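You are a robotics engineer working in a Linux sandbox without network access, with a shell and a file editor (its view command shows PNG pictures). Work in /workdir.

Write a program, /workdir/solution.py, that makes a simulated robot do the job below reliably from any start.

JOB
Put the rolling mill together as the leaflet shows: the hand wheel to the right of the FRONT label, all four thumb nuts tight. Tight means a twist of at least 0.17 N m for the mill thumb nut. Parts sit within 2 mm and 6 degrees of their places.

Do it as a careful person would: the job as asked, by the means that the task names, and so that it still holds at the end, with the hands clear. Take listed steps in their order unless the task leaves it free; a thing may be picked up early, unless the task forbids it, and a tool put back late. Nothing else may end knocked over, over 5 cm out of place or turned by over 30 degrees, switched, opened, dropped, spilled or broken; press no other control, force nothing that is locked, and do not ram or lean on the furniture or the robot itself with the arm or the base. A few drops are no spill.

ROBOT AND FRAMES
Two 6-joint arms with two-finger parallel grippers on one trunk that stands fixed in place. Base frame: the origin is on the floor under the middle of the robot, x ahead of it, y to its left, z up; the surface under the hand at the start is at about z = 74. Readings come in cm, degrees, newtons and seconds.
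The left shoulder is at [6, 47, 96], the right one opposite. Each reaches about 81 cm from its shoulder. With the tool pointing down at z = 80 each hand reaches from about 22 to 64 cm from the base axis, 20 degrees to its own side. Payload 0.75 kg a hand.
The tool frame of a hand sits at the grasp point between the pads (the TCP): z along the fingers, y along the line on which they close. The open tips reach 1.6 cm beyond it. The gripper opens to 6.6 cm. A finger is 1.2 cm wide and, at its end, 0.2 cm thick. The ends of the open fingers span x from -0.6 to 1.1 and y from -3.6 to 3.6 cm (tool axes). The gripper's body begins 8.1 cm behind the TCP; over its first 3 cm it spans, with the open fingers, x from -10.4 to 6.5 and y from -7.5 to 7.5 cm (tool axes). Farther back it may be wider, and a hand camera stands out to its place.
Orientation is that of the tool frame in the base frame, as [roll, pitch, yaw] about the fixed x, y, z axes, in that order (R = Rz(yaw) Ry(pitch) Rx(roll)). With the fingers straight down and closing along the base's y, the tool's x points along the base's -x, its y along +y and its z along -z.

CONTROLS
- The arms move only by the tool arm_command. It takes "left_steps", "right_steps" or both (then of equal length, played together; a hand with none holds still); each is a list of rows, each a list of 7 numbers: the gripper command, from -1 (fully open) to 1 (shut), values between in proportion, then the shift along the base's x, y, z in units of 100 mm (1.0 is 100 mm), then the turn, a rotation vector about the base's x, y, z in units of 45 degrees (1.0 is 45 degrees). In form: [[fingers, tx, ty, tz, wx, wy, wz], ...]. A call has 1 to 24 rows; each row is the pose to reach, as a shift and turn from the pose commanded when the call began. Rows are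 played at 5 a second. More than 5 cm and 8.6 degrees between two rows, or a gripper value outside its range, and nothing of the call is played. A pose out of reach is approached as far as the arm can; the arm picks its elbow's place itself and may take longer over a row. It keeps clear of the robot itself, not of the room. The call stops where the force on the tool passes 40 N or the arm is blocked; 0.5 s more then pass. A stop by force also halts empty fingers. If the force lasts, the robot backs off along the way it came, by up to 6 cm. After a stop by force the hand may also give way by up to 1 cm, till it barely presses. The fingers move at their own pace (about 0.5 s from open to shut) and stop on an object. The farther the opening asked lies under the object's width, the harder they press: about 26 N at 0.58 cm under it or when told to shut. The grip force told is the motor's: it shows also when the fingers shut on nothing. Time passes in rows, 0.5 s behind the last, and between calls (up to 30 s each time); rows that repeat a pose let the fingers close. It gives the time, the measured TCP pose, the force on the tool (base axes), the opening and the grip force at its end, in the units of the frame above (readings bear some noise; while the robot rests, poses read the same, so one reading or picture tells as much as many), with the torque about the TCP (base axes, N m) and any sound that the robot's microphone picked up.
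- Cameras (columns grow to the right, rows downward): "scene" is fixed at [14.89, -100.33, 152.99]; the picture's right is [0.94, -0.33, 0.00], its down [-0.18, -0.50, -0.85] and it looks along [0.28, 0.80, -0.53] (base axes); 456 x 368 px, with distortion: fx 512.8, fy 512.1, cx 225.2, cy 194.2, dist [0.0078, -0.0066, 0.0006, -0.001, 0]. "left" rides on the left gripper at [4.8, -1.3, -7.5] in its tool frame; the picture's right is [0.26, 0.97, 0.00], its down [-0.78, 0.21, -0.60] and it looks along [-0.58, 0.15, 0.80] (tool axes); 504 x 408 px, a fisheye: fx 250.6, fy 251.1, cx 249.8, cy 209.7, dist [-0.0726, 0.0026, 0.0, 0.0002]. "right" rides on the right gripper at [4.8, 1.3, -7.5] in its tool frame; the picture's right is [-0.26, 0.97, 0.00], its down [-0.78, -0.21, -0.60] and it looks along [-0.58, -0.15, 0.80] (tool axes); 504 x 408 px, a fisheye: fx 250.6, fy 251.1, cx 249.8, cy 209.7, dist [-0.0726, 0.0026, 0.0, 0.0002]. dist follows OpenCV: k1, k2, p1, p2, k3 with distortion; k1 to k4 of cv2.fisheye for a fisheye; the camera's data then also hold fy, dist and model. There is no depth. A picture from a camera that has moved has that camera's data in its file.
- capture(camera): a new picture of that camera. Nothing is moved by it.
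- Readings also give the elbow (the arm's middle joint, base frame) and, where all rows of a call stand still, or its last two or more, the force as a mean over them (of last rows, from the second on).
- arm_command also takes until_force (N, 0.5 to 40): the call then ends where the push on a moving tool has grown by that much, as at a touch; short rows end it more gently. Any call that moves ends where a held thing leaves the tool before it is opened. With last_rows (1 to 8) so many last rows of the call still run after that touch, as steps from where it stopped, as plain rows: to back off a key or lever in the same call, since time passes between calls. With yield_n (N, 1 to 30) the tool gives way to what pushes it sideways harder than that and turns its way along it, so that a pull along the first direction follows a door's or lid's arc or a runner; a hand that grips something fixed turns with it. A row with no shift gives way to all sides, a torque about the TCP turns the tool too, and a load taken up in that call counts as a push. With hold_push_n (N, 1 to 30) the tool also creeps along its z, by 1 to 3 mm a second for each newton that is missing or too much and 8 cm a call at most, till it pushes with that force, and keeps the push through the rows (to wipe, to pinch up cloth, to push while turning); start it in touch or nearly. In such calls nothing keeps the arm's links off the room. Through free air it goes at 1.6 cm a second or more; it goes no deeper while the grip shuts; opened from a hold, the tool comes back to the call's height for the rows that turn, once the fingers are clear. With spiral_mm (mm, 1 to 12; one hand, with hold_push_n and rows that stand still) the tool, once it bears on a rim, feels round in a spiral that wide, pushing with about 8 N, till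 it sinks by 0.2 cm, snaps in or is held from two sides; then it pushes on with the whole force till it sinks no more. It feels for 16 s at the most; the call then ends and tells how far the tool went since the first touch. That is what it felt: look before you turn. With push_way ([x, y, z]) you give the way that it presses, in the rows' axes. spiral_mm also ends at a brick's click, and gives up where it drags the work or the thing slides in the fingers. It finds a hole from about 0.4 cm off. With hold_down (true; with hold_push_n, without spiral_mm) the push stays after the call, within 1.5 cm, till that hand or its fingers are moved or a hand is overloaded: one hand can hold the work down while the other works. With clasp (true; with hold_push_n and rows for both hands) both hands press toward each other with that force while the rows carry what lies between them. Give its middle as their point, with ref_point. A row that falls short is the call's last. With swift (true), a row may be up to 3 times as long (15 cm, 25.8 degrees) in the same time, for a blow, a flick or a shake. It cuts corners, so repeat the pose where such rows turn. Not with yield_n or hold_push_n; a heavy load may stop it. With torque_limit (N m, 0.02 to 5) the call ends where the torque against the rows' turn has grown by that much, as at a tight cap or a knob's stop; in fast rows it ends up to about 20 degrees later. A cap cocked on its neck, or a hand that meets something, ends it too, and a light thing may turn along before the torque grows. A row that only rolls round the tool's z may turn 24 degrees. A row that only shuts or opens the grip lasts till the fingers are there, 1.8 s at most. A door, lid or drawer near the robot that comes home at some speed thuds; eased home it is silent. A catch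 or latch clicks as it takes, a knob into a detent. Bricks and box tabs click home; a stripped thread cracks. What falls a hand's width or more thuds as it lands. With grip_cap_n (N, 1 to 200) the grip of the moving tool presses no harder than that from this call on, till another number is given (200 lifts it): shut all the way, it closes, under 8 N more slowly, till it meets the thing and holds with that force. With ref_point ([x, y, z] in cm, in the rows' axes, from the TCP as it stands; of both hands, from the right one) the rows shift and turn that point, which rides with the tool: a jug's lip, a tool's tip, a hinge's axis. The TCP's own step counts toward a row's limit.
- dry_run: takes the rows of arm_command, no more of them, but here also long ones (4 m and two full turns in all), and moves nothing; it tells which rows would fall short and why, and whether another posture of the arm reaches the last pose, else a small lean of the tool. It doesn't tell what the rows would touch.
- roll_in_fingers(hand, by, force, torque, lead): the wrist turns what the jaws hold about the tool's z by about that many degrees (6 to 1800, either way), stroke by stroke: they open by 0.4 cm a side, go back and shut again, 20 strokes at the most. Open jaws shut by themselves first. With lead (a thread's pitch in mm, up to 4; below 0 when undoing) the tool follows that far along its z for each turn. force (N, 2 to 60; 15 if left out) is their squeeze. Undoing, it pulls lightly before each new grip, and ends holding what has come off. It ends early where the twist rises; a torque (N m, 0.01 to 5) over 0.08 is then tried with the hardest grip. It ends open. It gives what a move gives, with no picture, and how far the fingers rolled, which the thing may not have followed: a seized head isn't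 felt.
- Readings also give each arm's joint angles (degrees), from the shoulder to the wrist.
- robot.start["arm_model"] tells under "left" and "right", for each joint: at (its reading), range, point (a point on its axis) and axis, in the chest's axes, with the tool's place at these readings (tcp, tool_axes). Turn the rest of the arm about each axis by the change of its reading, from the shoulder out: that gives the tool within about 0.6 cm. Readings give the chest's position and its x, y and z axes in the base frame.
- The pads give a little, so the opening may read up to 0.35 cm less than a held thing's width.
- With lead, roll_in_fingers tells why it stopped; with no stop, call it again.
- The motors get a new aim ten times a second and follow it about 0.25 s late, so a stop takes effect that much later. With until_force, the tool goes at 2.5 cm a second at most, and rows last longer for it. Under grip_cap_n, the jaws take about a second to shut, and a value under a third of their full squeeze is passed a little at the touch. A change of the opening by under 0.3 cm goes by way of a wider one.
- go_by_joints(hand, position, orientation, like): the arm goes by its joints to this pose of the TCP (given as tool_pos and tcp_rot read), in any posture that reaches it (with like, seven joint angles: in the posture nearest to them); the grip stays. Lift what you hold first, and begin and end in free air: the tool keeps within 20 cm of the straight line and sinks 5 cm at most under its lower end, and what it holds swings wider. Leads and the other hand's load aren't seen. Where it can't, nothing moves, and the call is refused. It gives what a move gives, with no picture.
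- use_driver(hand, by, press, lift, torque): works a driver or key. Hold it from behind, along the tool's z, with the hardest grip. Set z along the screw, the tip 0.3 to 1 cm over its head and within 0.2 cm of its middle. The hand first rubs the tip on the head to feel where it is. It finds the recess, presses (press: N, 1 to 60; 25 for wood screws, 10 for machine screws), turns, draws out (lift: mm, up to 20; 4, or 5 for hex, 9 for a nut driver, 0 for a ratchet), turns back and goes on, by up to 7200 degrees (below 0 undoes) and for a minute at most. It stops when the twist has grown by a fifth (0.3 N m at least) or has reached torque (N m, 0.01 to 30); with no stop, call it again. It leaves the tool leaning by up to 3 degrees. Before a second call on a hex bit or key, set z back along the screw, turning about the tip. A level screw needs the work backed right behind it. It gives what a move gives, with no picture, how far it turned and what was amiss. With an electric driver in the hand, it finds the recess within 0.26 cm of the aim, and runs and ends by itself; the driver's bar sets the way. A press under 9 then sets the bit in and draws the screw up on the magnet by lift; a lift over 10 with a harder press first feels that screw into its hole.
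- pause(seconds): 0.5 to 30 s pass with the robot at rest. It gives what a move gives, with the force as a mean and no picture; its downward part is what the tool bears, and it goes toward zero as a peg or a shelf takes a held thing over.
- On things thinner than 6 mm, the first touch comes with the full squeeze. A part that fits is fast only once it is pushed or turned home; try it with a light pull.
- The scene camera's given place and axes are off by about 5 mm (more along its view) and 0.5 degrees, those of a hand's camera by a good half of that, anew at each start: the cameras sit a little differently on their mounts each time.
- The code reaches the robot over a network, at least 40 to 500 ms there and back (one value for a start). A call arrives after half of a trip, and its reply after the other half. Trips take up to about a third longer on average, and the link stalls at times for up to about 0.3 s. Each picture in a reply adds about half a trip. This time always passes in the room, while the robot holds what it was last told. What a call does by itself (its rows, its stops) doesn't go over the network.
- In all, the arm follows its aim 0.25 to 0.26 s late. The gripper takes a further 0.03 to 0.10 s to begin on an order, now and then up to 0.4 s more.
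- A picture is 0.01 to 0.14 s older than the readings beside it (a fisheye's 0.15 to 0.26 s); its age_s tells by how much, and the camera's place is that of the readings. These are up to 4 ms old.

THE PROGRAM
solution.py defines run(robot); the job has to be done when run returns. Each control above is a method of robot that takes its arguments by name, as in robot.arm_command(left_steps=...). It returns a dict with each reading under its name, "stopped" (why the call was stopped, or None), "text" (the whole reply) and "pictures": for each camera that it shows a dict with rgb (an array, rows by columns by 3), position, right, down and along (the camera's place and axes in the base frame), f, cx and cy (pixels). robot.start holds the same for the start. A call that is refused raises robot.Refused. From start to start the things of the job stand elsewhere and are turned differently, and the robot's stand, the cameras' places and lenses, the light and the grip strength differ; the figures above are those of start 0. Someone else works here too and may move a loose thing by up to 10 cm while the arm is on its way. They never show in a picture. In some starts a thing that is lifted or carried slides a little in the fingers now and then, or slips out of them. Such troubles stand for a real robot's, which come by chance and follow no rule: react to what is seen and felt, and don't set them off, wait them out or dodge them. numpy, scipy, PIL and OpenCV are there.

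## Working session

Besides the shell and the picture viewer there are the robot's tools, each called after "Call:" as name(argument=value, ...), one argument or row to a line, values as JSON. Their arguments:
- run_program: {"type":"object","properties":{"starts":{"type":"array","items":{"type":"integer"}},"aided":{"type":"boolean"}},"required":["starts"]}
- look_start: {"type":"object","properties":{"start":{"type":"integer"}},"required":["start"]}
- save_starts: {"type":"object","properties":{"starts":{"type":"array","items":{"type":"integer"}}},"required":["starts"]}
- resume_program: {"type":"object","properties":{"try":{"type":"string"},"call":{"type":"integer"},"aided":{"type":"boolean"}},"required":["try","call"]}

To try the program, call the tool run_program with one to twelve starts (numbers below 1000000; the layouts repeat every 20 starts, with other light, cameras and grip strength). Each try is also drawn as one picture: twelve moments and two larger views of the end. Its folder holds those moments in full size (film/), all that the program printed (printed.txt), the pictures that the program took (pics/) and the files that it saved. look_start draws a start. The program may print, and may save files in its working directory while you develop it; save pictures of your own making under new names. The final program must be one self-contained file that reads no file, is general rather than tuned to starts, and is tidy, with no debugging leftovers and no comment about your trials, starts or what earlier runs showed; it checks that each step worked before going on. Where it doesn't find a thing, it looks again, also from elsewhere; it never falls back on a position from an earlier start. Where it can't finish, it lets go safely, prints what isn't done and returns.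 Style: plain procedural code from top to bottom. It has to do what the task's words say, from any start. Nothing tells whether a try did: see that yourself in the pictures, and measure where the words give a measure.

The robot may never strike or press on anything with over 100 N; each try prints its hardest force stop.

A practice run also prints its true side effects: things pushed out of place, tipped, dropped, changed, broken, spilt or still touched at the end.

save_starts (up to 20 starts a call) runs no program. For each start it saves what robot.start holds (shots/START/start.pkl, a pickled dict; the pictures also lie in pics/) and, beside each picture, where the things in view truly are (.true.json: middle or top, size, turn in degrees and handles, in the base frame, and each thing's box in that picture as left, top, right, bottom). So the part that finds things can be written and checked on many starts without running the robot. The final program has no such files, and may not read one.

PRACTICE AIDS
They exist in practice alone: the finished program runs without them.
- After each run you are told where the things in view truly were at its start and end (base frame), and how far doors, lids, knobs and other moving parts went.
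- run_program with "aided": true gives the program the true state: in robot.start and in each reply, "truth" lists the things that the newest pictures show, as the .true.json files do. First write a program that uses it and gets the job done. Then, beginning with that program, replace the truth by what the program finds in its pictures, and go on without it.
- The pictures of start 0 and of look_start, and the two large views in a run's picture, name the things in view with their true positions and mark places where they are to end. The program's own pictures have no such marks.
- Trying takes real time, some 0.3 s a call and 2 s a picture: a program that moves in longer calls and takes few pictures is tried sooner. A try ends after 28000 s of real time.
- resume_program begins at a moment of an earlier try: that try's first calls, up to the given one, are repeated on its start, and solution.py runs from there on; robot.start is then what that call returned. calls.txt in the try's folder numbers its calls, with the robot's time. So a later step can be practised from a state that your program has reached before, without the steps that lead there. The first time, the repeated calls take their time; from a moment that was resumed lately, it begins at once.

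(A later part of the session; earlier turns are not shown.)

```bash
cd /workdir && cat src/p1_geometry.py src/p2_shapes.py src/p2c_parts.py
```

```text
"""Assembles the rolling mill. Lengths are in cm, angles in radians unless named otherwise.

A pose is a 4 x 4 matrix. The mill's own frame has its origin under the middle of the base plate,
x from the FRONT label to the back and y along the rollers, away from the hand wheel.
"""
import functools
import itertools

import cv2
import numpy as np
from scipy.optimize import least_squares, minimize
from scipy.spatial import ConvexHull, cKDTree
from scipy.spatial.transform import Rotation

# ---------------------------------------------------------------- geometry and kinematics

DEG = np.pi / 180
X, Y, Z = np.eye(3)
SIDE = {'left': -1.0, 'right': 1.0}
OTHER = {'left': 'right', 'right': 'left'}
SHOULDER = {'left': np.array([6.0, 47.0, 96.0]), 'right': np.array([6.0, -47.0, 96.0])}
UPPER_ARM, FOREARM, HAND, CRANK = 30.58, 29.98, 19.98, 11.31 * DEG
JOINT_LOW = np.array([-100, -60, 30, -110, 14, -160]) * DEG
JOINT_HIGH = np.array([100, 68.5, 150, 110, 118, 160]) * DEG
AIM_LOW = np.array([-170, -100, 18, -170, 6, -172]) * DEG
AIM_HIGH = np.array([170, 69.5, 170, 170, 124, 172]) * DEG


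def unit(v):
    return v / (np.linalg.norm(v, axis=-1, keepdims=True) + 1e-12)


def length(v):
    return np.linalg.norm(v, axis=-1)


def turn(w):
    """Rotation matrix of a rotation vector."""
    return cv2.Rodrigues(np.array(w, float))[0]


def turn_of(R):
    return Rotation.from_matrix(R).as_rotvec()


def turn_onto(a, b):
    """Shortest rotation that takes direction a to direction b."""
    axis = np.cross(a, b)
    return turn(unit(axis) * np.arctan2(length(axis), np.dot(a, b)))


def pose(p=(0, 0, 0), R=np.eye(3)):
    T = np.eye(4)
    T[:3, :3], T[:3, 3] = R, p
    return T


def spun(w):
    return pose(R=turn(w))


def inv(T):
    return pose(-T[:3, :3].T @ T[:3, 3], T[:3, :3].T)


def apply(T, points):
    return np.asarray(points, float) @ T[:3, :3].T + T[:3, 3]


def raised(T, height):
    return pose(height * Z) @ T


def step_of(T):
    return np.r_[T[:3, 3], turn_of(T[:3, :3])]


def stepped(T, step):
    return T @ pose(step[:3], turn(step[3:]))


def heading(v):
    return np.arctan2(v[..., 1], v[..., 0])


def tilt_of(T):
    return np.arccos(np.clip(T[..., 2, 2], -1, 1))


def links(hand, q):
    """Elbow, wrist, the six joint axes and the tool pose at the joint angles q."""
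    side, R, axes = SIDE[hand], np.eye(3), []
    for axis, angle in zip((side * Z, Y, Y, side * Z, Y, side * Z), q):
        axes.append(R @ axis)
        R = R @ turn(axis * angle)
        if len(axes) == 2:
            elbow = SHOULDER[hand] + UPPER_ARM * R @ turn(Y * CRANK)[:, 2]
    wrist = elbow + FOREARM * side * axes[3]
    return elbow, wrist, np.array(axes), pose(wrist + HAND * R[:, 2], R)


def forward(hand, q):
    return links(hand, q)[3]


def joints_for(hand, T):
    """Joint angles, elbow up, for a tool pose or an array of them. Out of reach the elbow comes out almost straight."""
    w = T[..., :3, 3] - HAND * T[..., :3, 2] - SHOULDER[hand]
    c = np.clip((length(w) ** 2 - UPPER_ARM ** 2 - FOREARM ** 2) / (2 * UPPER_ARM * FOREARM), -1, 0.975)
    waist, bend = heading(w), np.arccos(c)
    rise = np.arctan2(length(w[..., :2]), w[..., 2]) - np.arctan2(FOREARM * np.sin(bend), UPPER_ARM + FOREARM * c)
    cw, sw, cp, sp = np.cos(waist), np.sin(waist), np.cos(rise + bend), np.sin(rise + bend)
    M = np.stack([cw * cp, sw * cp, -sp, -sw, cw, 0 * cw, cw * sp, sw * sp, cp], -1).reshape(*w.shape, 3) @ T[..., :3, :3]
    return np.stack([SIDE[hand] * waist, rise - CRANK, bend + CRANK, SIDE[hand] * heading(M[..., 2]),
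                     tilt_of(M), SIDE[hand] * np.arctan2(M[..., 2, 1], -M[..., 2, 0])], -1)


def project(lens, points):
    """Pixels of points given in a camera's axes."""
    x, y, z = points[..., 0], points[..., 1], points[..., 2]
    k = lens['dist']
    if lens['model'] == 'fisheye':
        r = np.hypot(x, y) + 1e-9
        a = np.arctan2(r, z)
        s = a * (1 + a * a * (k[0] + a * a * (k[1] + a * a * (k[2] + a * a * k[3])))) / r
    else:
        z = np.maximum(z, 1.0)
        rr = np.minimum((x * x + y * y) / (z * z), 1.5)
        s = (1 + rr * (k[0] + rr * k[1])) / z
    return np.stack([lens['f'] * s * x + lens['cx'], lens['fy'] * s * y + lens['cy']], -1)


def rays(lens, pixels):
    """Unit directions, in a camera's axes, through pixels."""
    pixels = np.asarray(pixels, float)
    x, y = (pixels[..., 0] - lens['cx']) / lens['f'], (pixels[..., 1] - lens['cy']) / lens['fy']
    k = lens['dist']
    a = d = np.hypot(x, y) + 1e-9
    for _ in range(10):
        aa = np.minimum(a * a, 2.5)
        a = d / (1 + aa * (k[0] + aa * (k[1] + (aa * (k[2] + aa * k[3]) if lens['model'] == 'fisheye' else 0))))
    if lens['model'] != 'fisheye':
        a = np.arctan(a)
    return np.stack([np.sin(a) * x / d, np.sin(a) * y / d, np.cos(a)], -1)


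# ---------------------------------------------------------------- shapes of the parts
# A shape is a table of edge samples and a list of convex solids, each given by its corners.
# Columns of a sample: core point, tangent, the two face normals, rounding radius, paint.

GREEN, BLUE, BRONZE, BRASS, RED, IRON, STEEL, ANY = range(8)


def samples(points, tangents, first, second, rounding, paint):
    points, tangents, first, second = np.broadcast_arrays(points, tangents, first, second)
    inset = (first + second) / (1 + np.sum(first * second, -1, keepdims=True))
    return np.c_[points - rounding * inset, tangents, first, second, np.tile([rounding, paint], (len(points), 1))]


def edge(a, b, first, second, rounding, paint, spacing=0.22):
    a, b = np.array(a, float), np.array(b, float)
    count = max(1, round(length(b - a) / spacing - 0.513))
    along = (np.arange(count)[:, None] + 0.75) / (count + 0.5)
    return samples(a + along * (b - a), unit(b - a), first, second, rounding, paint)


def ring(x, y, z, radius, facing, rounding, paint, bore=False):
    """Rim of a round end face that looks up (facing 1) or down (-1), or of a bore in it."""
    a = np.linspace(0, 2 * np.pi, max(12, round(26.1 * radius)), endpoint=False)
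    out = np.c_[np.cos(a), np.sin(a), 0 * a]
    return samples(radius * out + [x, y, z], np.cross(Z, out), facing * Z, -out if bore else out, rounding, paint)


def barrel(x, y, low, high, radius, paint):
    """The two outlines of an upright cylinder."""
    return np.vstack([edge((x, y, a), (x, y, b), 0 * Z, 0 * Z, radius, paint) for a, b in ((low, high), (high, low))])


def outline(corners, z, facing, rounding, paint, spacing=0.22):
    """Rim of a level face along corners that run counterclockwise."""
    corners = np.c_[corners, np.full(len(corners), z)]
    return np.vstack([edge(a, b, facing * Z, unit(np.cross(b - a, Z)), rounding, paint, spacing)
                      for a, b in zip(corners, corners[1:])])


def uprights(corners, low, high, rounding, paint, spacing=0.22):
    """The upright edges at the convex corners of a counterclockwise polygon."""
    corners = np.c_[corners, np.zeros(len(corners))]
    out = unit(np.cross(np.roll(corners, -1, 0) - corners, Z))
    return np.vstack([edge(c + low * Z, c + high * Z, m, n, rounding, paint, spacing)
                      for c, m, n in zip(corners, np.roll(out, 1, 0), out) if np.cross(m, n)[2] > 0.1])


def plate(corners, low, high, rounding, paint, spacing=0.22):
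    closed = np.vstack([corners, corners[:1]])
    return np.vstack([outline(closed, high, 1, rounding, paint, spacing),
                      outline(closed, low, -1, rounding, paint, spacing),
                      uprights(corners, low, high, rounding, paint, spacing)])


def moved(T, table):
    R = T[:3, :3].T
    return np.c_[apply(T, table[:, :3]), table[:, 3:6] @ R, table[:, 6:9] @ R, table[:, 9:12] @ R, table[:, 12:]]


def oblong(xs, ys):
    return np.array([(min(xs), min(ys)), (max(xs), min(ys)), (max(xs), max(ys)), (min(xs), max(ys))])


def letter_h(x, y, notch_x, notch_y):
    half = np.array([(x, -y), (x, -notch_y), (notch_x, -notch_y), (notch_x, notch_y), (x, notch_y), (x, y)])
    return np.vstack([half, -half])


def box(xs, ys, zs):
    return np.array([(x, y, z) for x in xs for y in ys for z in zs], float)


def drum(x, y, low, high, radius):
    return np.array([(x + radius * np.cos(a), y + radius * np.sin(a), z)
                     for a in np.linspace(0, 2 * np.pi, 6 if radius < 0.5 else 12, endpoint=False) for z in (low, high)])


def faces_of(corners):
    return np.unique(ConvexHull(corners).equations.round(4), axis=0)


def cloud_of(solids):
    """Points spread over solids, for collision checks."""
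    shares = np.linspace(0, 1, 13)[:, None, None, None]
    points = np.vstack([(shares * s + (1 - shares) * s[:, None]).reshape(-1, 3) for s in solids])
    points = points[np.argsort(-length(points))]
    return points[np.unique(np.round(points / 0.6), axis=0, return_index=True)[1]]


def shape(edges, solids):
    return {'edges': np.vstack(edges), 'solids': solids, 'faces': [faces_of(s) for s in solids],
            'corners': np.vstack(solids), 'cloud': cloud_of(solids)}


CORNERS = ((1, -1), (1, 1), (-1, -1), (-1, 1))
STUDS = [(4.3 * i, 4.2 * j) for i, j in CORNERS]
POST_TOP, STUD_TOP = 10.5, 12.7
TABLE, BOARD = 74.0, 74.8
BOARD_SPAN = np.array([(-19.3, 12.8), (-30.0, 30.0)])
CRADLES = [(8.7, 21.0, 3.1), (1.4, 21.0, 3.1)]


def frame_shape():
    edges = [plate(oblong((-6.25, 6.25), (-7.5, 7.5)), 0, 1.2, 0.25, GREEN, 0.6)]
    solids = [box((-6.25, 6.25), (-7.5, 7.5), (0, 1.2))]
    for (i, j), stud in zip(CORNERS, STUDS):
        xs, ys = (1.4 * i, 5.3 * i), (3.3 * j, 5.1 * j)
        post = oblong(xs, ys)
        rising = uprights(post, 1.2, POST_TOP, 0.08, GREEN, 0.5)
        edges += [outline(np.vstack([post, post[:1]]), POST_TOP, 1, 0.08, GREEN, 0.3),
                  rising[(abs(rising[:, 0]) > 3) | (rising[:, 2] > 3.7)],
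                  edge((-1.4, ys[i > 0], 3.3), (1.4, ys[i > 0], 3.3), Z, i * j * Y, 0.08, GREEN, 0.4),
                  barrel(*stud, POST_TOP, STUD_TOP, 0.28, STEEL), ring(*stud, STUD_TOP, 0.28, 1, 0.08, STEEL)]
        solids += [box(xs, ys, (0, POST_TOP)), drum(*stud, POST_TOP, STUD_TOP, 0.28)]
    return shape(edges, solids + [box((-1.4, 1.4), (3.3 * j, 5.1 * j), (0, 3.3)) for j in (-1, 1)])


def block_shape(paint, height, grooves):
    """A bearing block, grooved in its top (1), its bottom (-1) or both."""
    top, plan, groove = height / 2, letter_h(1.67, 1.235, 1.3, 0.95), 0.735
    edges = [uprights(plan, -top, top, 0.01, paint)]
    for facing in (1, -1):
        if facing in grooves:
            land = np.vstack([(groove, -1.235), plan[:6], (groove, 1.235), (groove, -1.235)])
            a = np.linspace(0.2, np.pi - 0.2, 9)
            out = np.c_[np.cos(a), 0 * a, -facing * np.sin(a)]
            for s in (1, -1):
                edges += [outline(s * land, facing * top, facing, 0.01, paint),
                          samples(groove * out + [0, 1.235 * s, facing * top], np.cross(Y, out), s * Y, -out, 0.01, paint)]
        else:
            edges.append(outline(np.vstack([plan, plan[:1]]), facing * top, facing, 0.01, paint))
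    solids = [box((-groove, groove), (-1.235, 1.235), [f * (top - groove * (f in grooves)) for f in (-1, 1)])]
    solids += [box((s * groove, s * 1.3), (-1.235, 1.235), (-top, top)) for s in (1, -1)]
    return shape(edges, solids + [box((1.3 * i, 1.67 * i), (0.95 * j, 1.235 * j), (-top, top)) for i, j in CORNERS])


def rod(T, low, high, radius, rounding, paint):
    """Edges and solid of a cylinder along the z axis of T."""
    edges = [barrel(0, 0, low, high, radius, paint), ring(0, 0, high, radius, 1, rounding, paint),
             ring(0, 0, low, radius, -1, rounding, paint)]
    return moved(T, np.vstack(edges)), apply(T, drum(0, 0, low, high, radius))


def roller_shape(with_wheel):
    steps = [(-6.8 if with_wheel else -5.8, 5.8, 0.7, 0.1, STEEL), (-2.88, 2.88, 1.5, 0.15, STEEL)]
    steps += [(-7.56, -6.48, 2.8, 0.1, RED)] * with_wheel
    return shape(*zip(*[rod(spun(-90 * DEG * X), *step) for step in steps]))


def cog(teeth, low):
    """Edges and solids of a toothed disc."""
    root, tip = 0.15 * teeth - 0.3, 0.15 * teeth + 0.25
    tooth = [(root, -0.32, 0), (tip, -0.09, 0), (tip, 0.09, 0), (root, 0.32, 0)]
    rim = np.vstack([apply(spun(Z * 2 * np.pi * k / teeth), tooth)[:, :2] for k in range(teeth)])
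    bars = [np.array([(*s * p, z) for p in rim[k:k + 4] for s in (1, -1) for z in (low, low + 0.8)])
            for k in range(0, 2 * teeth, 4)]
    return [plate(rim, low, low + 0.8, 0.02, IRON, 0.3)], [drum(0, 0, low, low + 0.8, root)] + bars


def gear_shape():
    edges, solids = cog(16, -1.0)
    edges += [ring(0, 0, 1.0, 1.0, 1, 0.04, ANY), barrel(0, 0, -0.2, 1.0, 1.0, ANY), ring(0, 0, -0.2, 1.0, 1, 0, ANY),
              ring(0, 0, 1.0, 0.41, 1, 0, ANY, bore=True)]
    return shape(edges, solids + [drum(0, 0, -0.2, 1.0, 1.0)])


def handle_shape():
    edges, solids = cog(12, -2.4)
    bar_edges, bar = rod(pose(1.56 * Z, turn(90 * DEG * Y)), -3.4, 3.4, 0.535, 0.2, RED)
    edges += [ring(0, 0, 2.4, 0.8, 1, 0.2, IRON), barrel(0, 0, -1.6, 2.4, 0.8, IRON), bar_edges]
    return shape(edges, solids + [drum(0, 0, -1.6, 2.4, 0.8), bar])


def yoke_shape():
    edges = [plate(letter_h(5.4, 5.4, 1.49, 3.02), -1.35, -0.65, 0.01, GREEN, 0.4)]
    edges += [ring(*stud, -0.65, 0.355, 1, 0, ANY, bore=True) for stud in STUDS]
    solids = [box((-1.49, 1.49), (-5.4, 5.4), (-1.35, -0.65))]
    solids += [box((-5.4, 5.4), (3.02 * j, 5.4 * j), (-1.35, -0.65)) for j in (1, -1)]
    for y in (-4.2, 0, 4.2):
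        edges += [ring(0, y, -0.44, 0.89, 1, 0.02, STEEL), barrel(0, y, -0.44, 1.28, 0.34, STEEL),
                  ring(0, y, 1.28, 0.34, 1, 0.12, STEEL)]
        solids += [drum(0, y, -0.65, -0.44, 0.89), drum(0, y, -0.44, 1.28, 0.34)]
    return shape(edges, solids)


def nut_shape():
    head_edges, head = rod(pose(), -0.2, 0.7, 1.2, 0.08, BRASS)
    edges = [head_edges, ring(0, 0, 0.7, 0.302, 1, 0, ANY, bore=True), ring(0, 0, -0.7, 0.75, -1, 0.03, BRASS)]
    return shape(edges, [head, drum(0, 0, -0.7, -0.2, 0.75)])


def board_shape():
    """The rests for the rollers and the yoke, which stand on the board around the frame's own place."""
    rests = [box((-1.8, 1.8), (3.7 * j, 4.8 * j), (-3.1, 0.2)) + cradle for cradle in CRADLES for j in (1, -1)]
    rests += [box((2.5, 8.5), (y - 0.8, y + 0.8), (0, 1.0)) for y in (-15.7, -24.2)]
    return shape([plate(oblong(*BOARD_SPAN), TABLE - BOARD, 0, 0.02, ANY, 2.0)], rests)


SHAPES = {'board': board_shape(), 'frame': frame_shape(), 'bronze': block_shape(BRONZE, 1.56, (1,)),
          'wheel': roller_shape(True), 'double': block_shape(BRASS, 3.06, (1, -1)), 'roller': roller_shape(False),
          'cap': block_shape(BLUE, 2.35, (-1,)), 'yoke': yoke_shape(), 'nut': nut_shape(), 'gear': gear_shape(),
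          'handle': handle_shape()}
```

```bash
cd /workdir && cat src/p3a_view.py src/p3_fit.py src/p4_eye.py src/p5_motion.py
```

```text
# ---------------------------------------------------------------- pictures
# A view is a picture with its slopes, and with the hand's joint angles at the time.

OPPONENT = np.float32([[0.3, 0.5, 0.2], [0.9, -0.9, 0], [0.4, 0.4, -0.8]])
BOARD_TINT = (0.15, 0.26)


def make_view(hand, picture, q, gap):
    eye = arms[hand]['eye']
    lens = {key: picture[key] for key in ('f', 'fy', 'cx', 'cy', 'dist', 'model')}
    if 'clear' not in arms[hand]:
        rows, columns = np.indices(picture['rgb'].shape[:2])
        clear = np.hypot(columns - lens['cx'], rows - lens['cy']) < 246
        clear &= rays(lens, np.dstack([columns, rows])) @ eye[2, :3] > 0.08
        arms[hand]['clear'] = np.pad(clear[3:-3, 3:-3], 3)
    soft = cv2.GaussianBlur(picture['rgb'].astype(np.float32), (0, 0), 0.7)
    channels = cv2.transform(soft, OPPONENT)
    gx, gy = (cv2.Sobel(channels, -1, dx, 1 - dx).round().astype(np.int16) for dx in (1, 0))
    return {'hand': hand, 'q': q, 'lens': lens, 'rgb': soft.astype(np.uint8), 'gx': gx, 'gy': gy, 'paints': {},
            'floor': 12 + 0.12 * channels[..., 0], 'clear': arms[hand]['clear'],
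            'fingers': faces_in(inv(eye), [faces_of(solid) for solid in finger_solids(gap, 0.08)])}


def tint_of(rgb):
    """Red over green and green over blue, as logarithms."""
    return -np.diff(np.log(rgb.astype(np.float32) + 8))


def paint_map(view, paint, glints=True):
    """How well each pixel suits a paint, from 0 to 255. With glints, the paint may also look white or dull."""
    if (paint, glints) not in view['paints']:
        a, b = np.moveaxis(tint_of(view['rgb']) - np.float32(arms[view['hand']]['tint']), 2, 0)
        blue = view['rgb'][..., 2].astype(np.float32)
        around = cv2.resize(cv2.medianBlur(view['rgb'][::4, ::4, 2].copy(), 31), blue.shape[::-1])
        white = np.minimum(blue - 215, blue - around - 30) / 250
        tests = {GREEN: (-0.21 - a, b - a - 0.02, b + 0.3),
                 BLUE: (-0.27 - a - b, -0.14 - b) if glints else (-0.52 - a - b, -0.3 - b, -0.15 - a),
                 BRONZE: (a - 0.2, b - 0.08, b - a + 0.3, 1.1 * a + 0.12 - b),
                 BRASS: (b - 0.21, b - 1.2 * a - 0.1),
                 RED: (a - 0.22, a - b - 0.27),
                 IRON: (-0.14 - b, b + 0.42, 0.17 - abs(a + 0.13), (225 - view['rgb'][..., 1].astype(np.float32)) / 250),
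                 STEEL: (0.2 - 0.3 * blue / (around + np.float32(1)), 0.18 - abs(a), 0.35 - abs(b))}
        suits = np.minimum.reduce(tests[paint])
        if glints and paint in (BRONZE, BRASS, IRON):
            suits = np.maximum(suits, white)
        view['paints'][paint, glints] = np.clip(128 + 1800 * suits, 0, 255).astype(np.uint8)
    return view['paints'][paint, glints]
DRAW=__import__('collections').deque(maxlen=1)  # dev


# ---------------------------------------------------------------- fitting shapes to pictures

def finger_solids(gap, margin=0.0):
    """The two fingers as convex solids in the tool frame."""
    blade = [(0.87, 0, 1.5), (-0.12, 0, 1.5), (0.87, 0.21, 1.5), (-0.12, 0.21, 1.5), (-2.72, 0.73, -5.7),
             (-2.72, 2.65, -5.7), (1.95, 0.55, -3.9), (1.95, 2.55, -3.9), (-2.05, 2.55, -3.9), (2.0, 0.73, -5.7),
             (2.0, 2.65, -5.7)]
    heel = [(x, y, z) for x, z in ((1.8, -3.8), (2.65, -4.6), (2.8, -5.2), (2.6, -5.8), (2.0, -8.1), (-2.2, -8.1))
            for y in (0.15 - 0.1 * z, 2.67)]
    parts = [p + margin * np.sign(p - p.mean(0)) * [1, 0.5, 1] for p in (np.array(blade), np.array(heel))]
    return [(p + [0, gap / 2, 0]) * [1, s, 1] for p in parts for s in (1, -1)]


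def faces_in(T, faces):
    return [f @ inv(T) for f in faces]


def hidden(points, faces):
    """Which points (camera axes) have one of the convex solids between them and the camera."""
    planes = np.vstack(faces).astype(np.float32)
    first = np.cumsum([0] + [len(f) for f in faces[:-1]])
    rate = planes[:, :3] @ points.T.astype(np.float32)
    cross = -planes[:, 3:] / np.where(rate == 0, 1e-9, rate)
    enter = np.maximum.reduceat(np.where(rate < 0, cross, 0), first)
    leave = np.minimum.reduceat(np.where(rate >= 0, cross, 1), first)
    return (np.minimum(leave, 1) - np.maximum(enter, 0) > 0.002).any(0)


def cross_rows(a, b):
    return a[:, [1, 2, 0]] * b[:, [2, 0, 1]] - a[:, [2, 0, 1]] * b[:, [1, 2, 0]]


def visible_edges(view, form, T, screens):
    """Edge samples of a shape at T (camera axes) that the view shows, with their pixels and outward normals."""
    e = form['edges']
    sight = unit(e[:, :3] - inv(T)[:3, 3])
    first, second = np.sum(e[:, 6:9] * sight, 1), np.sum(e[:, 9:12] * sight, 1)
    between = unit(e[:, 6:9] + e[:, 9:12])
    across = cross_rows(e[:, 3:6], sight)
    keep = (np.minimum(first, second) <= 0) & (length(across) > 0.2)
    across = unit(across) * np.where(np.sum(across * between, 1) < 0, -1, 1)[:, None]
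    crease = np.maximum(first, second) < -0.05
    out = np.where(crease[:, None], between, across)
    points = e[:, :3] + e[:, 12:13] * out
    seen = apply(T, points)
    pixels = project(view['lens'], seen)
    column, row = np.clip(pixels.round().astype(int), 0, np.array(view['clear'].shape[::-1]) - 1).T
    keep = np.flatnonzero(keep & view['clear'][row, column])
    own = faces_in(T, form['faces'])
    keep = keep[~hidden(apply(T, points[keep] + (0.03 + 0.5 * np.minimum(e[keep, 12:13], 0.1)) * out[keep]), own + screens)]
    along = project(view['lens'], seen[keep] + 0.01 * e[keep, 3:6] @ T[:3, :3].T) - pixels[keep]
    normals = unit(along[:, ::-1] * [1, -1])
    beside = seen[keep] + 0.012 * length(seen[keep])[:, None] * across[keep] @ T[:3, :3].T
    normals *= np.sign(np.sum(normals * (project(view['lens'], beside) - pixels[keep]), 1, keepdims=True))
    return {'points': points[keep], 'pixels': pixels[keep], 'normals': normals, 'paint': e[keep, 13].astype(int),
            'crease': crease[keep], 'rim': ~crease[keep] & ~hidden(4 * beside, own),
            'weight': np.minimum(1, 10 * length(along)), 'index': keep, 'out': out[keep]}


def read_pixels(image, pixels):
    return cv2.remap(image, pixels.astype(np.float32), None, cv2.INTER_LINEAR, borderMode=cv2.BORDER_REPLICATE)


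def edge_candidates(view, edges, reach):
    """For each edge sample: offsets along its normal where the picture has an edge, and how well each suits."""
    offsets = np.arange(-reach - 2, reach + 3.0)
    normals = edges['normals'][:, None]
    line = edges['pixels'][:, None] + offsets[:, None] * normals
    gx, gy = read_pixels(view['gx'], line), read_pixels(view['gy'], line)
    across = length(gx * normals[..., :1] + gy * normals[..., 1:])
    along = length(gy * normals[..., :1] - gx * normals[..., 1:])[:, 2:-2]
    before, here, after = across[:, 1:-3], across[:, 2:-2], across[:, 3:-1]
    where = offsets[2:-2] + np.clip(0.5 * (after - before) / np.maximum(2 * here - before - after, 1e-6), -0.5, 0.5)
    floor = read_pixels(view['floor'], line[:, 2:-2])
    strength = (here >= before) * (here > after) * here ** 2 / (here ** 2 + floor ** 2 + 2 * along ** 2)
    for paint in np.unique(edges['paint']):
        if paint < STEEL:
            rows = edges['paint'] == paint
            share = read_pixels(paint_map(view, paint), line[rows]) / 255
            inside, outside = np.maximum(share[:, :-4], share[:, 1:-3]), share[:, 4:]
            suits = np.where(edges['rim'][rows, None], inside * (1 - 0.8 * outside), np.maximum(inside, outside))
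            strength[rows] *= 0.15 + 0.85 * suits
    return where, strength


def edge_rates(lens, T, points, normals):
    """Pixels of the points, and how far a step of the shape in its own axes moves each along its normal."""
    seen = apply(T, points)
    pixels = project(lens, seen)
    shift = np.sum((project(lens, seen[:, None] + 1e-3 * T[:3, :3].T) - pixels[:, None]) * normals[:, None], 2) * 1e3
    return pixels, np.c_[shift, cross_rows(points, shift)]


def fit(view, form, guess, slack, screens=(), reaches=(6, 3, 2), start=None):
    """Fits a shape's edges to a view. guess is its pose in camera axes, slack the covariance of that guess.

    Returns the pose, the share of its edges that the picture bears out, their number and the covariance."""
    T, prior = guess if start is None else start, np.linalg.inv(slack)
    result = {'pose': T, 'score': 0.0, 'count': 0.0, 'slack': slack}
    for reach in reaches:
        edges = visible_edges(view, form, T, view['fingers'] + list(screens))
        if len(edges['points']) < 8:
            return result
        where, strength = edge_candidates(view, edges, reach + 1)
        for spread in np.array([0.6, 0.45, 0.35]) * reach:
            pixels, J = edge_rates(view['lens'], T, edges['points'], edges['normals'])
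            miss = where - np.sum((pixels - edges['pixels']) * edges['normals'], 1)[:, None]
            pull = strength * np.exp(-0.5 * (miss / spread) ** 2)
            weight = edges['weight'] * pull.max(1) / max(spread, 0.7) ** 2
            miss = np.sum(pull ** 2 * miss, 1) / (np.sum(pull ** 2, 1) + 1e-12)
            H = J.T @ (J * weight[:, None]) + prior
            T = stepped(T, np.linalg.solve(H, J.T @ (weight * miss) - prior @ step_of(inv(guess) @ T)))
        count = edges['weight'].sum()
        result = {'pose': T, 'score': edges['weight'] @ pull.max(1) / (count + 3), 'count': count,
                  'slack': np.linalg.inv(H), 'edges': edges, 'miss': miss + np.sum((pixels - edges['pixels']) * edges['normals'], 1), 'pull': pull.max(1)}
    return result


def edge_maps(view):
    """How much of an edge the picture has at each pixel, for eight directions."""
    if 'maps' not in view:
        gx, gy = view['gx'].astype(np.float32), view['gy'].astype(np.float32)
        xx, xy, yy = (cv2.transform(product, np.ones((1, 3))) for product in (gx * gx, gx * gy, gy * gy))
        angles = np.arange(8, dtype=np.float32) * np.pi / 8
        slopes = [abs(c * c * xx + 2 * c * s * xy + s * s * yy) for c, s in zip(np.cos(angles), np.sin(angles))]
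        view['maps'] = [(255 * s / (s + 4 * view['floor'] ** 2 + 3 * slopes[k - 4])).astype(np.uint8)
                        for k, s in enumerate(slopes)]
    return view['maps']


def match(view, form, T, radius, screens=()):
    """Slides a shape's outline over the picture by up to radius. Returns the best match and the pose there."""
    edges = visible_edges(view, form, T, view['fingers'] + list(screens))
    if len(edges['points']) < 8:
        return 0.0, T
    reach = int(min(view['lens']['f'] * radius / length(T[:3, 3]), 50)) + 1

    def patch(image, middle):
        return cv2.getRectSubPix(image, (2 * reach + 1,) * 2, middle, patchType=cv2.CV_32F) / 255

    total, stride = 0, len(edges['points']) // 150 + 1
    for pixel, normal, paint, rim, weight in zip(*(edges[k][::stride] for k in ('pixels', 'normals', 'paint', 'rim', 'weight'))):
        strength = patch(edge_maps(view)[round(heading(normal) * 8 / np.pi) % 8], pixel)
        if paint < STEEL:
            inside, outside = (patch(paint_map(view, paint), pixel + s * normal) for s in (-1.5, 2))
            strength *= 0.15 + 0.85 * (inside * (1 - 0.8 * outside) if rim else np.maximum(inside, outside))
        total += float(weight * stride) * strength
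    _, best, _, where = cv2.minMaxLoc(total)
    sight = rays(view['lens'], project(view['lens'], T[:3, 3]) + where - reach)
    return best / (edges['weight'].sum() + 3), pose(sight * length(T[:3, 3]), T[:3, :3])


def slack_of(shift, angle):
    return np.diag(np.r_[np.broadcast_to(shift, 3), np.broadcast_to(angle, 3) * DEG] ** 2)




def finger_outline(gap):
    """Points on the edges of both fingers that the hand camera sees against the room, and their directions."""
    points, ways = [], []
    for side in (1, -1):
        for a, b, along in (((0.866, 0, 1.478), (-0.114, 0, 1.478), np.linspace(0.25, 0.75, 4)),
                            ((-0.114, 0, 1.478), (-2.725, 0.729, -5.7), np.linspace(0.05, 0.95, 24)),
                            ((1.9, 2.466, -3.7), (0.866, 0.206, 1.478), np.linspace(0.25, 0.92, 14))):
            way = np.subtract(b, a)
            points.append((a + np.outer(along, way) + gap / 2 * Y) * [1, side, 1])
            ways.append(np.tile(unit(way) * [side, 1, side], (len(along), 1)))
    return np.vstack(points), np.vstack(ways)


def calibrate_eye(hand, shots):
    """The pose of a hand camera in the tool frame, from (picture, gap) pairs that show the fingers."""
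    mount = pose((4.8, 1.27 * SIDE[hand], -7.48), turn(Z * (90 + 14.85 * SIDE[hand]) * DEG) @ turn(X * -36.65 * DEG))
    points, ways = np.array([finger_outline(gap) for _, gap in shots]).swapaxes(0, 1)

    def drawn(step):
        T = inv(stepped(mount, step))
        pixels = project(shots[0][0], apply(T, points))
        return pixels, unit(project(shots[0][0], apply(T, points + 0.01 * ways)) - pixels)[..., ::-1] * [-1, 1]

    def profiles(images, step, offsets):
        pixels, normals = drawn(step)
        lines = pixels[:, :, None] + np.array(offsets)[:, None] * normals[:, :, None]
        return np.array([read_pixels(image, line) for image, line in zip(images, lines)])

    step = np.zeros(6)
    for blur in (10, 5, 2):
        masks = [cv2.GaussianBlur(np.clip((p['rgb'].max(2) - 60.0) / 50, 0, 1), (0, 0), blur) for p, _ in shots]
        step[:3] = minimize(lambda s: np.diff(profiles(masks, np.r_[s, 0, 0, 0], (blur, -blur))).mean(), step[:3],
                            method='Nelder-Mead',
                            options={'initial_simplex': step[:3] + 0.03 * blur * np.eye(4, 3), 'xatol': 0.01}).x
    greys = [cv2.GaussianBlur(p['rgb'].mean(2), (0, 0), 0.7) for p, _ in shots]
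    for reach in (8, 5, 3, 2):
        offsets = np.arange(-reach - 1, reach + 1.1, 0.25)
        grey = profiles(greys, step, offsets)
        rise = grey[..., 4:] - grey[..., :-4]
        near = abs(np.arange(rise.shape[2]) - rise.argmax(2)[..., None]) < 6
        weight = np.maximum(rise - 0.6 * rise.max(2, keepdims=True), 0) * near + 1e-9
        pixels, normals = drawn(step)
        found = pixels + (weight @ offsets[2:-2] / weight.sum(2))[..., None] * normals
        sharp = rise.max(2) > 20
        step = least_squares(lambda s: np.r_[np.sum((drawn(s)[0] - found) * normals, 2)[sharp], s[3:] / (0.7 * DEG)],
                             step, loss='cauchy', f_scale=0.6).x
    return stepped(mount, step)


# ---------------------------------------------------------------- moving the arms
# Joint angles are those of the motors. Poses are true ones, with each arm's own errors taken out.
# A joint comes to rest off its aim by a lag, which depends on the way it last went and is learnt on the go.

TIPS = np.array([0.37, 0.0, 1.4])
OPEN = 6.6
FIRST_LAGS = np.array([[0.3, 1.6, 1.1, 0.1, 0.1, 0.3], [-0.3, 0.2, 0.1, -0.1, 0.0, -0.3]]) * DEG
state = {}
arms = {}
parts = []


class Trouble(Exception):
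    """A step did not work."""


def read_pose(hand):
    reading = state['reading']
    return pose(reading[hand + '_tool_pos'], Rotation.from_euler('xyz', reading[hand + '_tcp_rot'], True).as_matrix())


def joints(hand):
    return joints_for(hand, read_pose(hand))


def tool_at(hand, q):
    return pose(arms[hand]['error'][6:]) @ forward(hand, q + arms[hand]['error'][:6])


def joints_at(hand, T):
    return joints_for(hand, pose(-arms[hand]['error'][6:]) @ T) - arms[hand]['error'][:6]


def tool(hand):
    return tool_at(hand, joints(hand))


def gap_of(hand):
    return state['reading'][hand + '_finger_gap']


def within_limits(q, spare=0.0):
    return np.all((q > JOINT_LOW + spare * DEG) & (q < JOINT_HIGH - spare * DEG), -1)


def hanging(hand, position, lean=0.0, spin=0.0):
    """A tool pose that points down, leaning away from the shoulder and spun about itself by so many degrees."""
    outward = turn(Z * heading(position - SHOULDER[hand]))
    return pose(position, outward @ turn(Y * (180 - lean) * DEG) @ turn(Z * spin * DEG))


def play(hand, aims, **options):
    """Sends joint aims, one a row. Tells whether all were played."""
    arm = arms[hand]
    for first in range(0, len(aims), 24):
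        start, batch = forward(hand, arm['aim']), np.clip(aims[first:first + 24], AIM_LOW, AIM_HIGH)
        rows = [[1 - 2 * arm['gap'] / OPEN, *(T - start)[:3, 3] / 10, *turn_of(T[:3, :3] @ start[:3, :3].T) / (45 * DEG)]
                for T in (forward(hand, q) for q in batch)]
        state['reading'] = state['robot'].arm_command(**{hand + '_steps': np.array(rows).tolist()}, **options)
        arm['aim'] = batch[-1]
        if state['reading']['stopped']:
            lose_aim(hand)
        if arm['load'] and gap_of(hand) < 0.55 * arm['load']['width']:
            lose(arm['load'], 'slipped from the fingers')
        if state['reading']['stopped']:
            return False
    return True


def lose_aim(hand):
    """Notes that the robot has changed the commanded pose by itself."""
    arms[hand].update(aim=joints(hand), sure=False)


def regain_aim(hand):
    """In free air, commands a known pose again."""
    arm = arms[hand]
    if not arm['sure']:
        aim = np.clip(joints(hand) - arm['lags'].mean(0), AIM_LOW, AIM_HIGH)
        T = forward(hand, aim)
        try:
            state['reading'] = state['robot'].go_by_joints(
                hand=hand, position=T[:3, 3].tolist(), like=np.insert(aim / DEG, 2, 0).tolist(),
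                orientation=Rotation.from_matrix(T[:3, :3]).as_euler('xyz', True).tolist())
        except state['robot'].Refused:
            return
        arm.update(aim=aim, sure=not state['reading']['stopped'])


def rows_between(hand, a, b, pace):
    """Joint aims from a to b that move the tool by at most pace a row."""
    count = 1
    while True:
        aims = np.linspace(a, b, count + 1)
        poses = [forward(hand, q) for q in aims]
        steps = np.array([step_of(inv(S) @ T) for S, T in zip(poses, poses[1:])])
        excess = max(length(steps[:, :3]).max() / pace, length(steps[:, 3:]).max() / (8.2 * DEG))
        if excess <= 1:
            return list(aims[1:])
        count = int(count * excess) + 1


def follow(hand, path, pace=4.0, free=True):
    """Moves through joint angles, aiming past each joint's lag. In free air the lags are learnt."""
    arm = arms[hand]
    back, ahead = arm['lags']
    last, aims = joints(hand), [arm['aim']]
    for q in path:
        way = np.sign(q - last) * (abs(q - last) > 0.02 * DEG)
        aim = q - 0.5 * (back * (1 - way) + ahead * (1 + way))
        aims += rows_between(hand, aims[-1], np.clip(aim, AIM_LOW, AIM_HIGH), pace)
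        last = q
    while abs(aims[-1] - aims[-2])[:5].max() > 1.0 * DEG:
        aims.insert(-1, 0.4 * aims[-2] + 0.6 * aims[-1])
    done = play(hand, aims[1:])
    if free and not done:
        raise Trouble('the arm was stopped on its way')
    if free:
        surprise = np.clip(joints(hand) - last, -0.6 * DEG, 0.6 * DEG)
        lags = arm['lags'] + surprise * (0.45 * abs(way) + 0.15 * np.array([-way, way]))
        width = FIRST_LAGS[0] - FIRST_LAGS[1]
        middle = np.clip(lags.mean(0), FIRST_LAGS[1] - 1.5 * DEG, FIRST_LAGS[0] + 1.5 * DEG)
        arm['lags'] = middle + np.outer([0.5, -0.5], np.clip(lags[0] - lags[1], 0.5 * width, 1.6 * width))
    return done


def line_of(hand, start, end, spacing=2.0):
    """Joint angles along the straight way between two tool poses."""
    step = step_of(inv(start) @ end)
    count = int(max(length(step[:3]) / spacing, length(step[3:]) / (8 * DEG))) + 1
    return [joints_at(hand, stepped(start, step * k / count)) for k in range(1, count + 1)]


def slide(hand, T, pace=2.5, free=True):
    return follow(hand, line_of(hand, tool(hand), T), pace, free)


def miss_of(hand, q, T, point):
    """The shift of a point on the tool and the turn that are missing to the pose T, and how the joints make them."""
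    S = tool_at(hand, q)
    elbow, wrist, axes, _ = links(hand, q + arms[hand]['error'][:6])
    levers = apply(S, point) - np.array([SHOULDER[hand], SHOULDER[hand], elbow, wrist, wrist, wrist])
    return (np.r_[apply(T, point) - apply(S, point), turn_of(T[:3, :3] @ S[:3, :3].T)],
            np.c_[np.cross(axes, levers), axes].T)


def trimmed(hand, q, T, point, moving=()):
    """Joint angles nearest to the pose T by the wrist and the given other joints, and what is still missing."""
    miss, rates = miss_of(hand, q, T, point)
    rates = rates * np.isin(np.arange(6), (*moving, 3, 4, 5))
    weights = 1 / np.array([0.02, 0.02, 0.15, DEG, DEG, 0.3 * DEG])
    step = np.linalg.lstsq(np.vstack([rates * weights[:, None], np.eye(6) / (15 * DEG)]),
                           np.r_[miss * weights, np.zeros(6)], rcond=None)[0]
    return q + step, miss - rates @ step


def settle(hand, T, point, across, height, tries=5):
    """Brings a point that rides with the tool to its place at T. The wrist sticks least and does what it can."""
    allowed = np.array([across, across, height, 1.3 * DEG, 1.3 * DEG, 0.8 * DEG])
    for _ in range(tries):
        if np.all(abs(miss_of(hand, joints(hand), T, point)[0]) < allowed):
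            return
        for moving in ((), (0,), (1,), (0, 1), (0, 1, 2)):
            q, rest = trimmed(hand, joints(hand), T, point, moving)
            if np.all(abs(rest) < 0.85 * allowed):
                break
        follow(hand, [q])


def set_gap(hand, gap, **options):
    arms[hand]['gap'] = gap
    return play(hand, [arms[hand]['aim']] * 2, **options)
```

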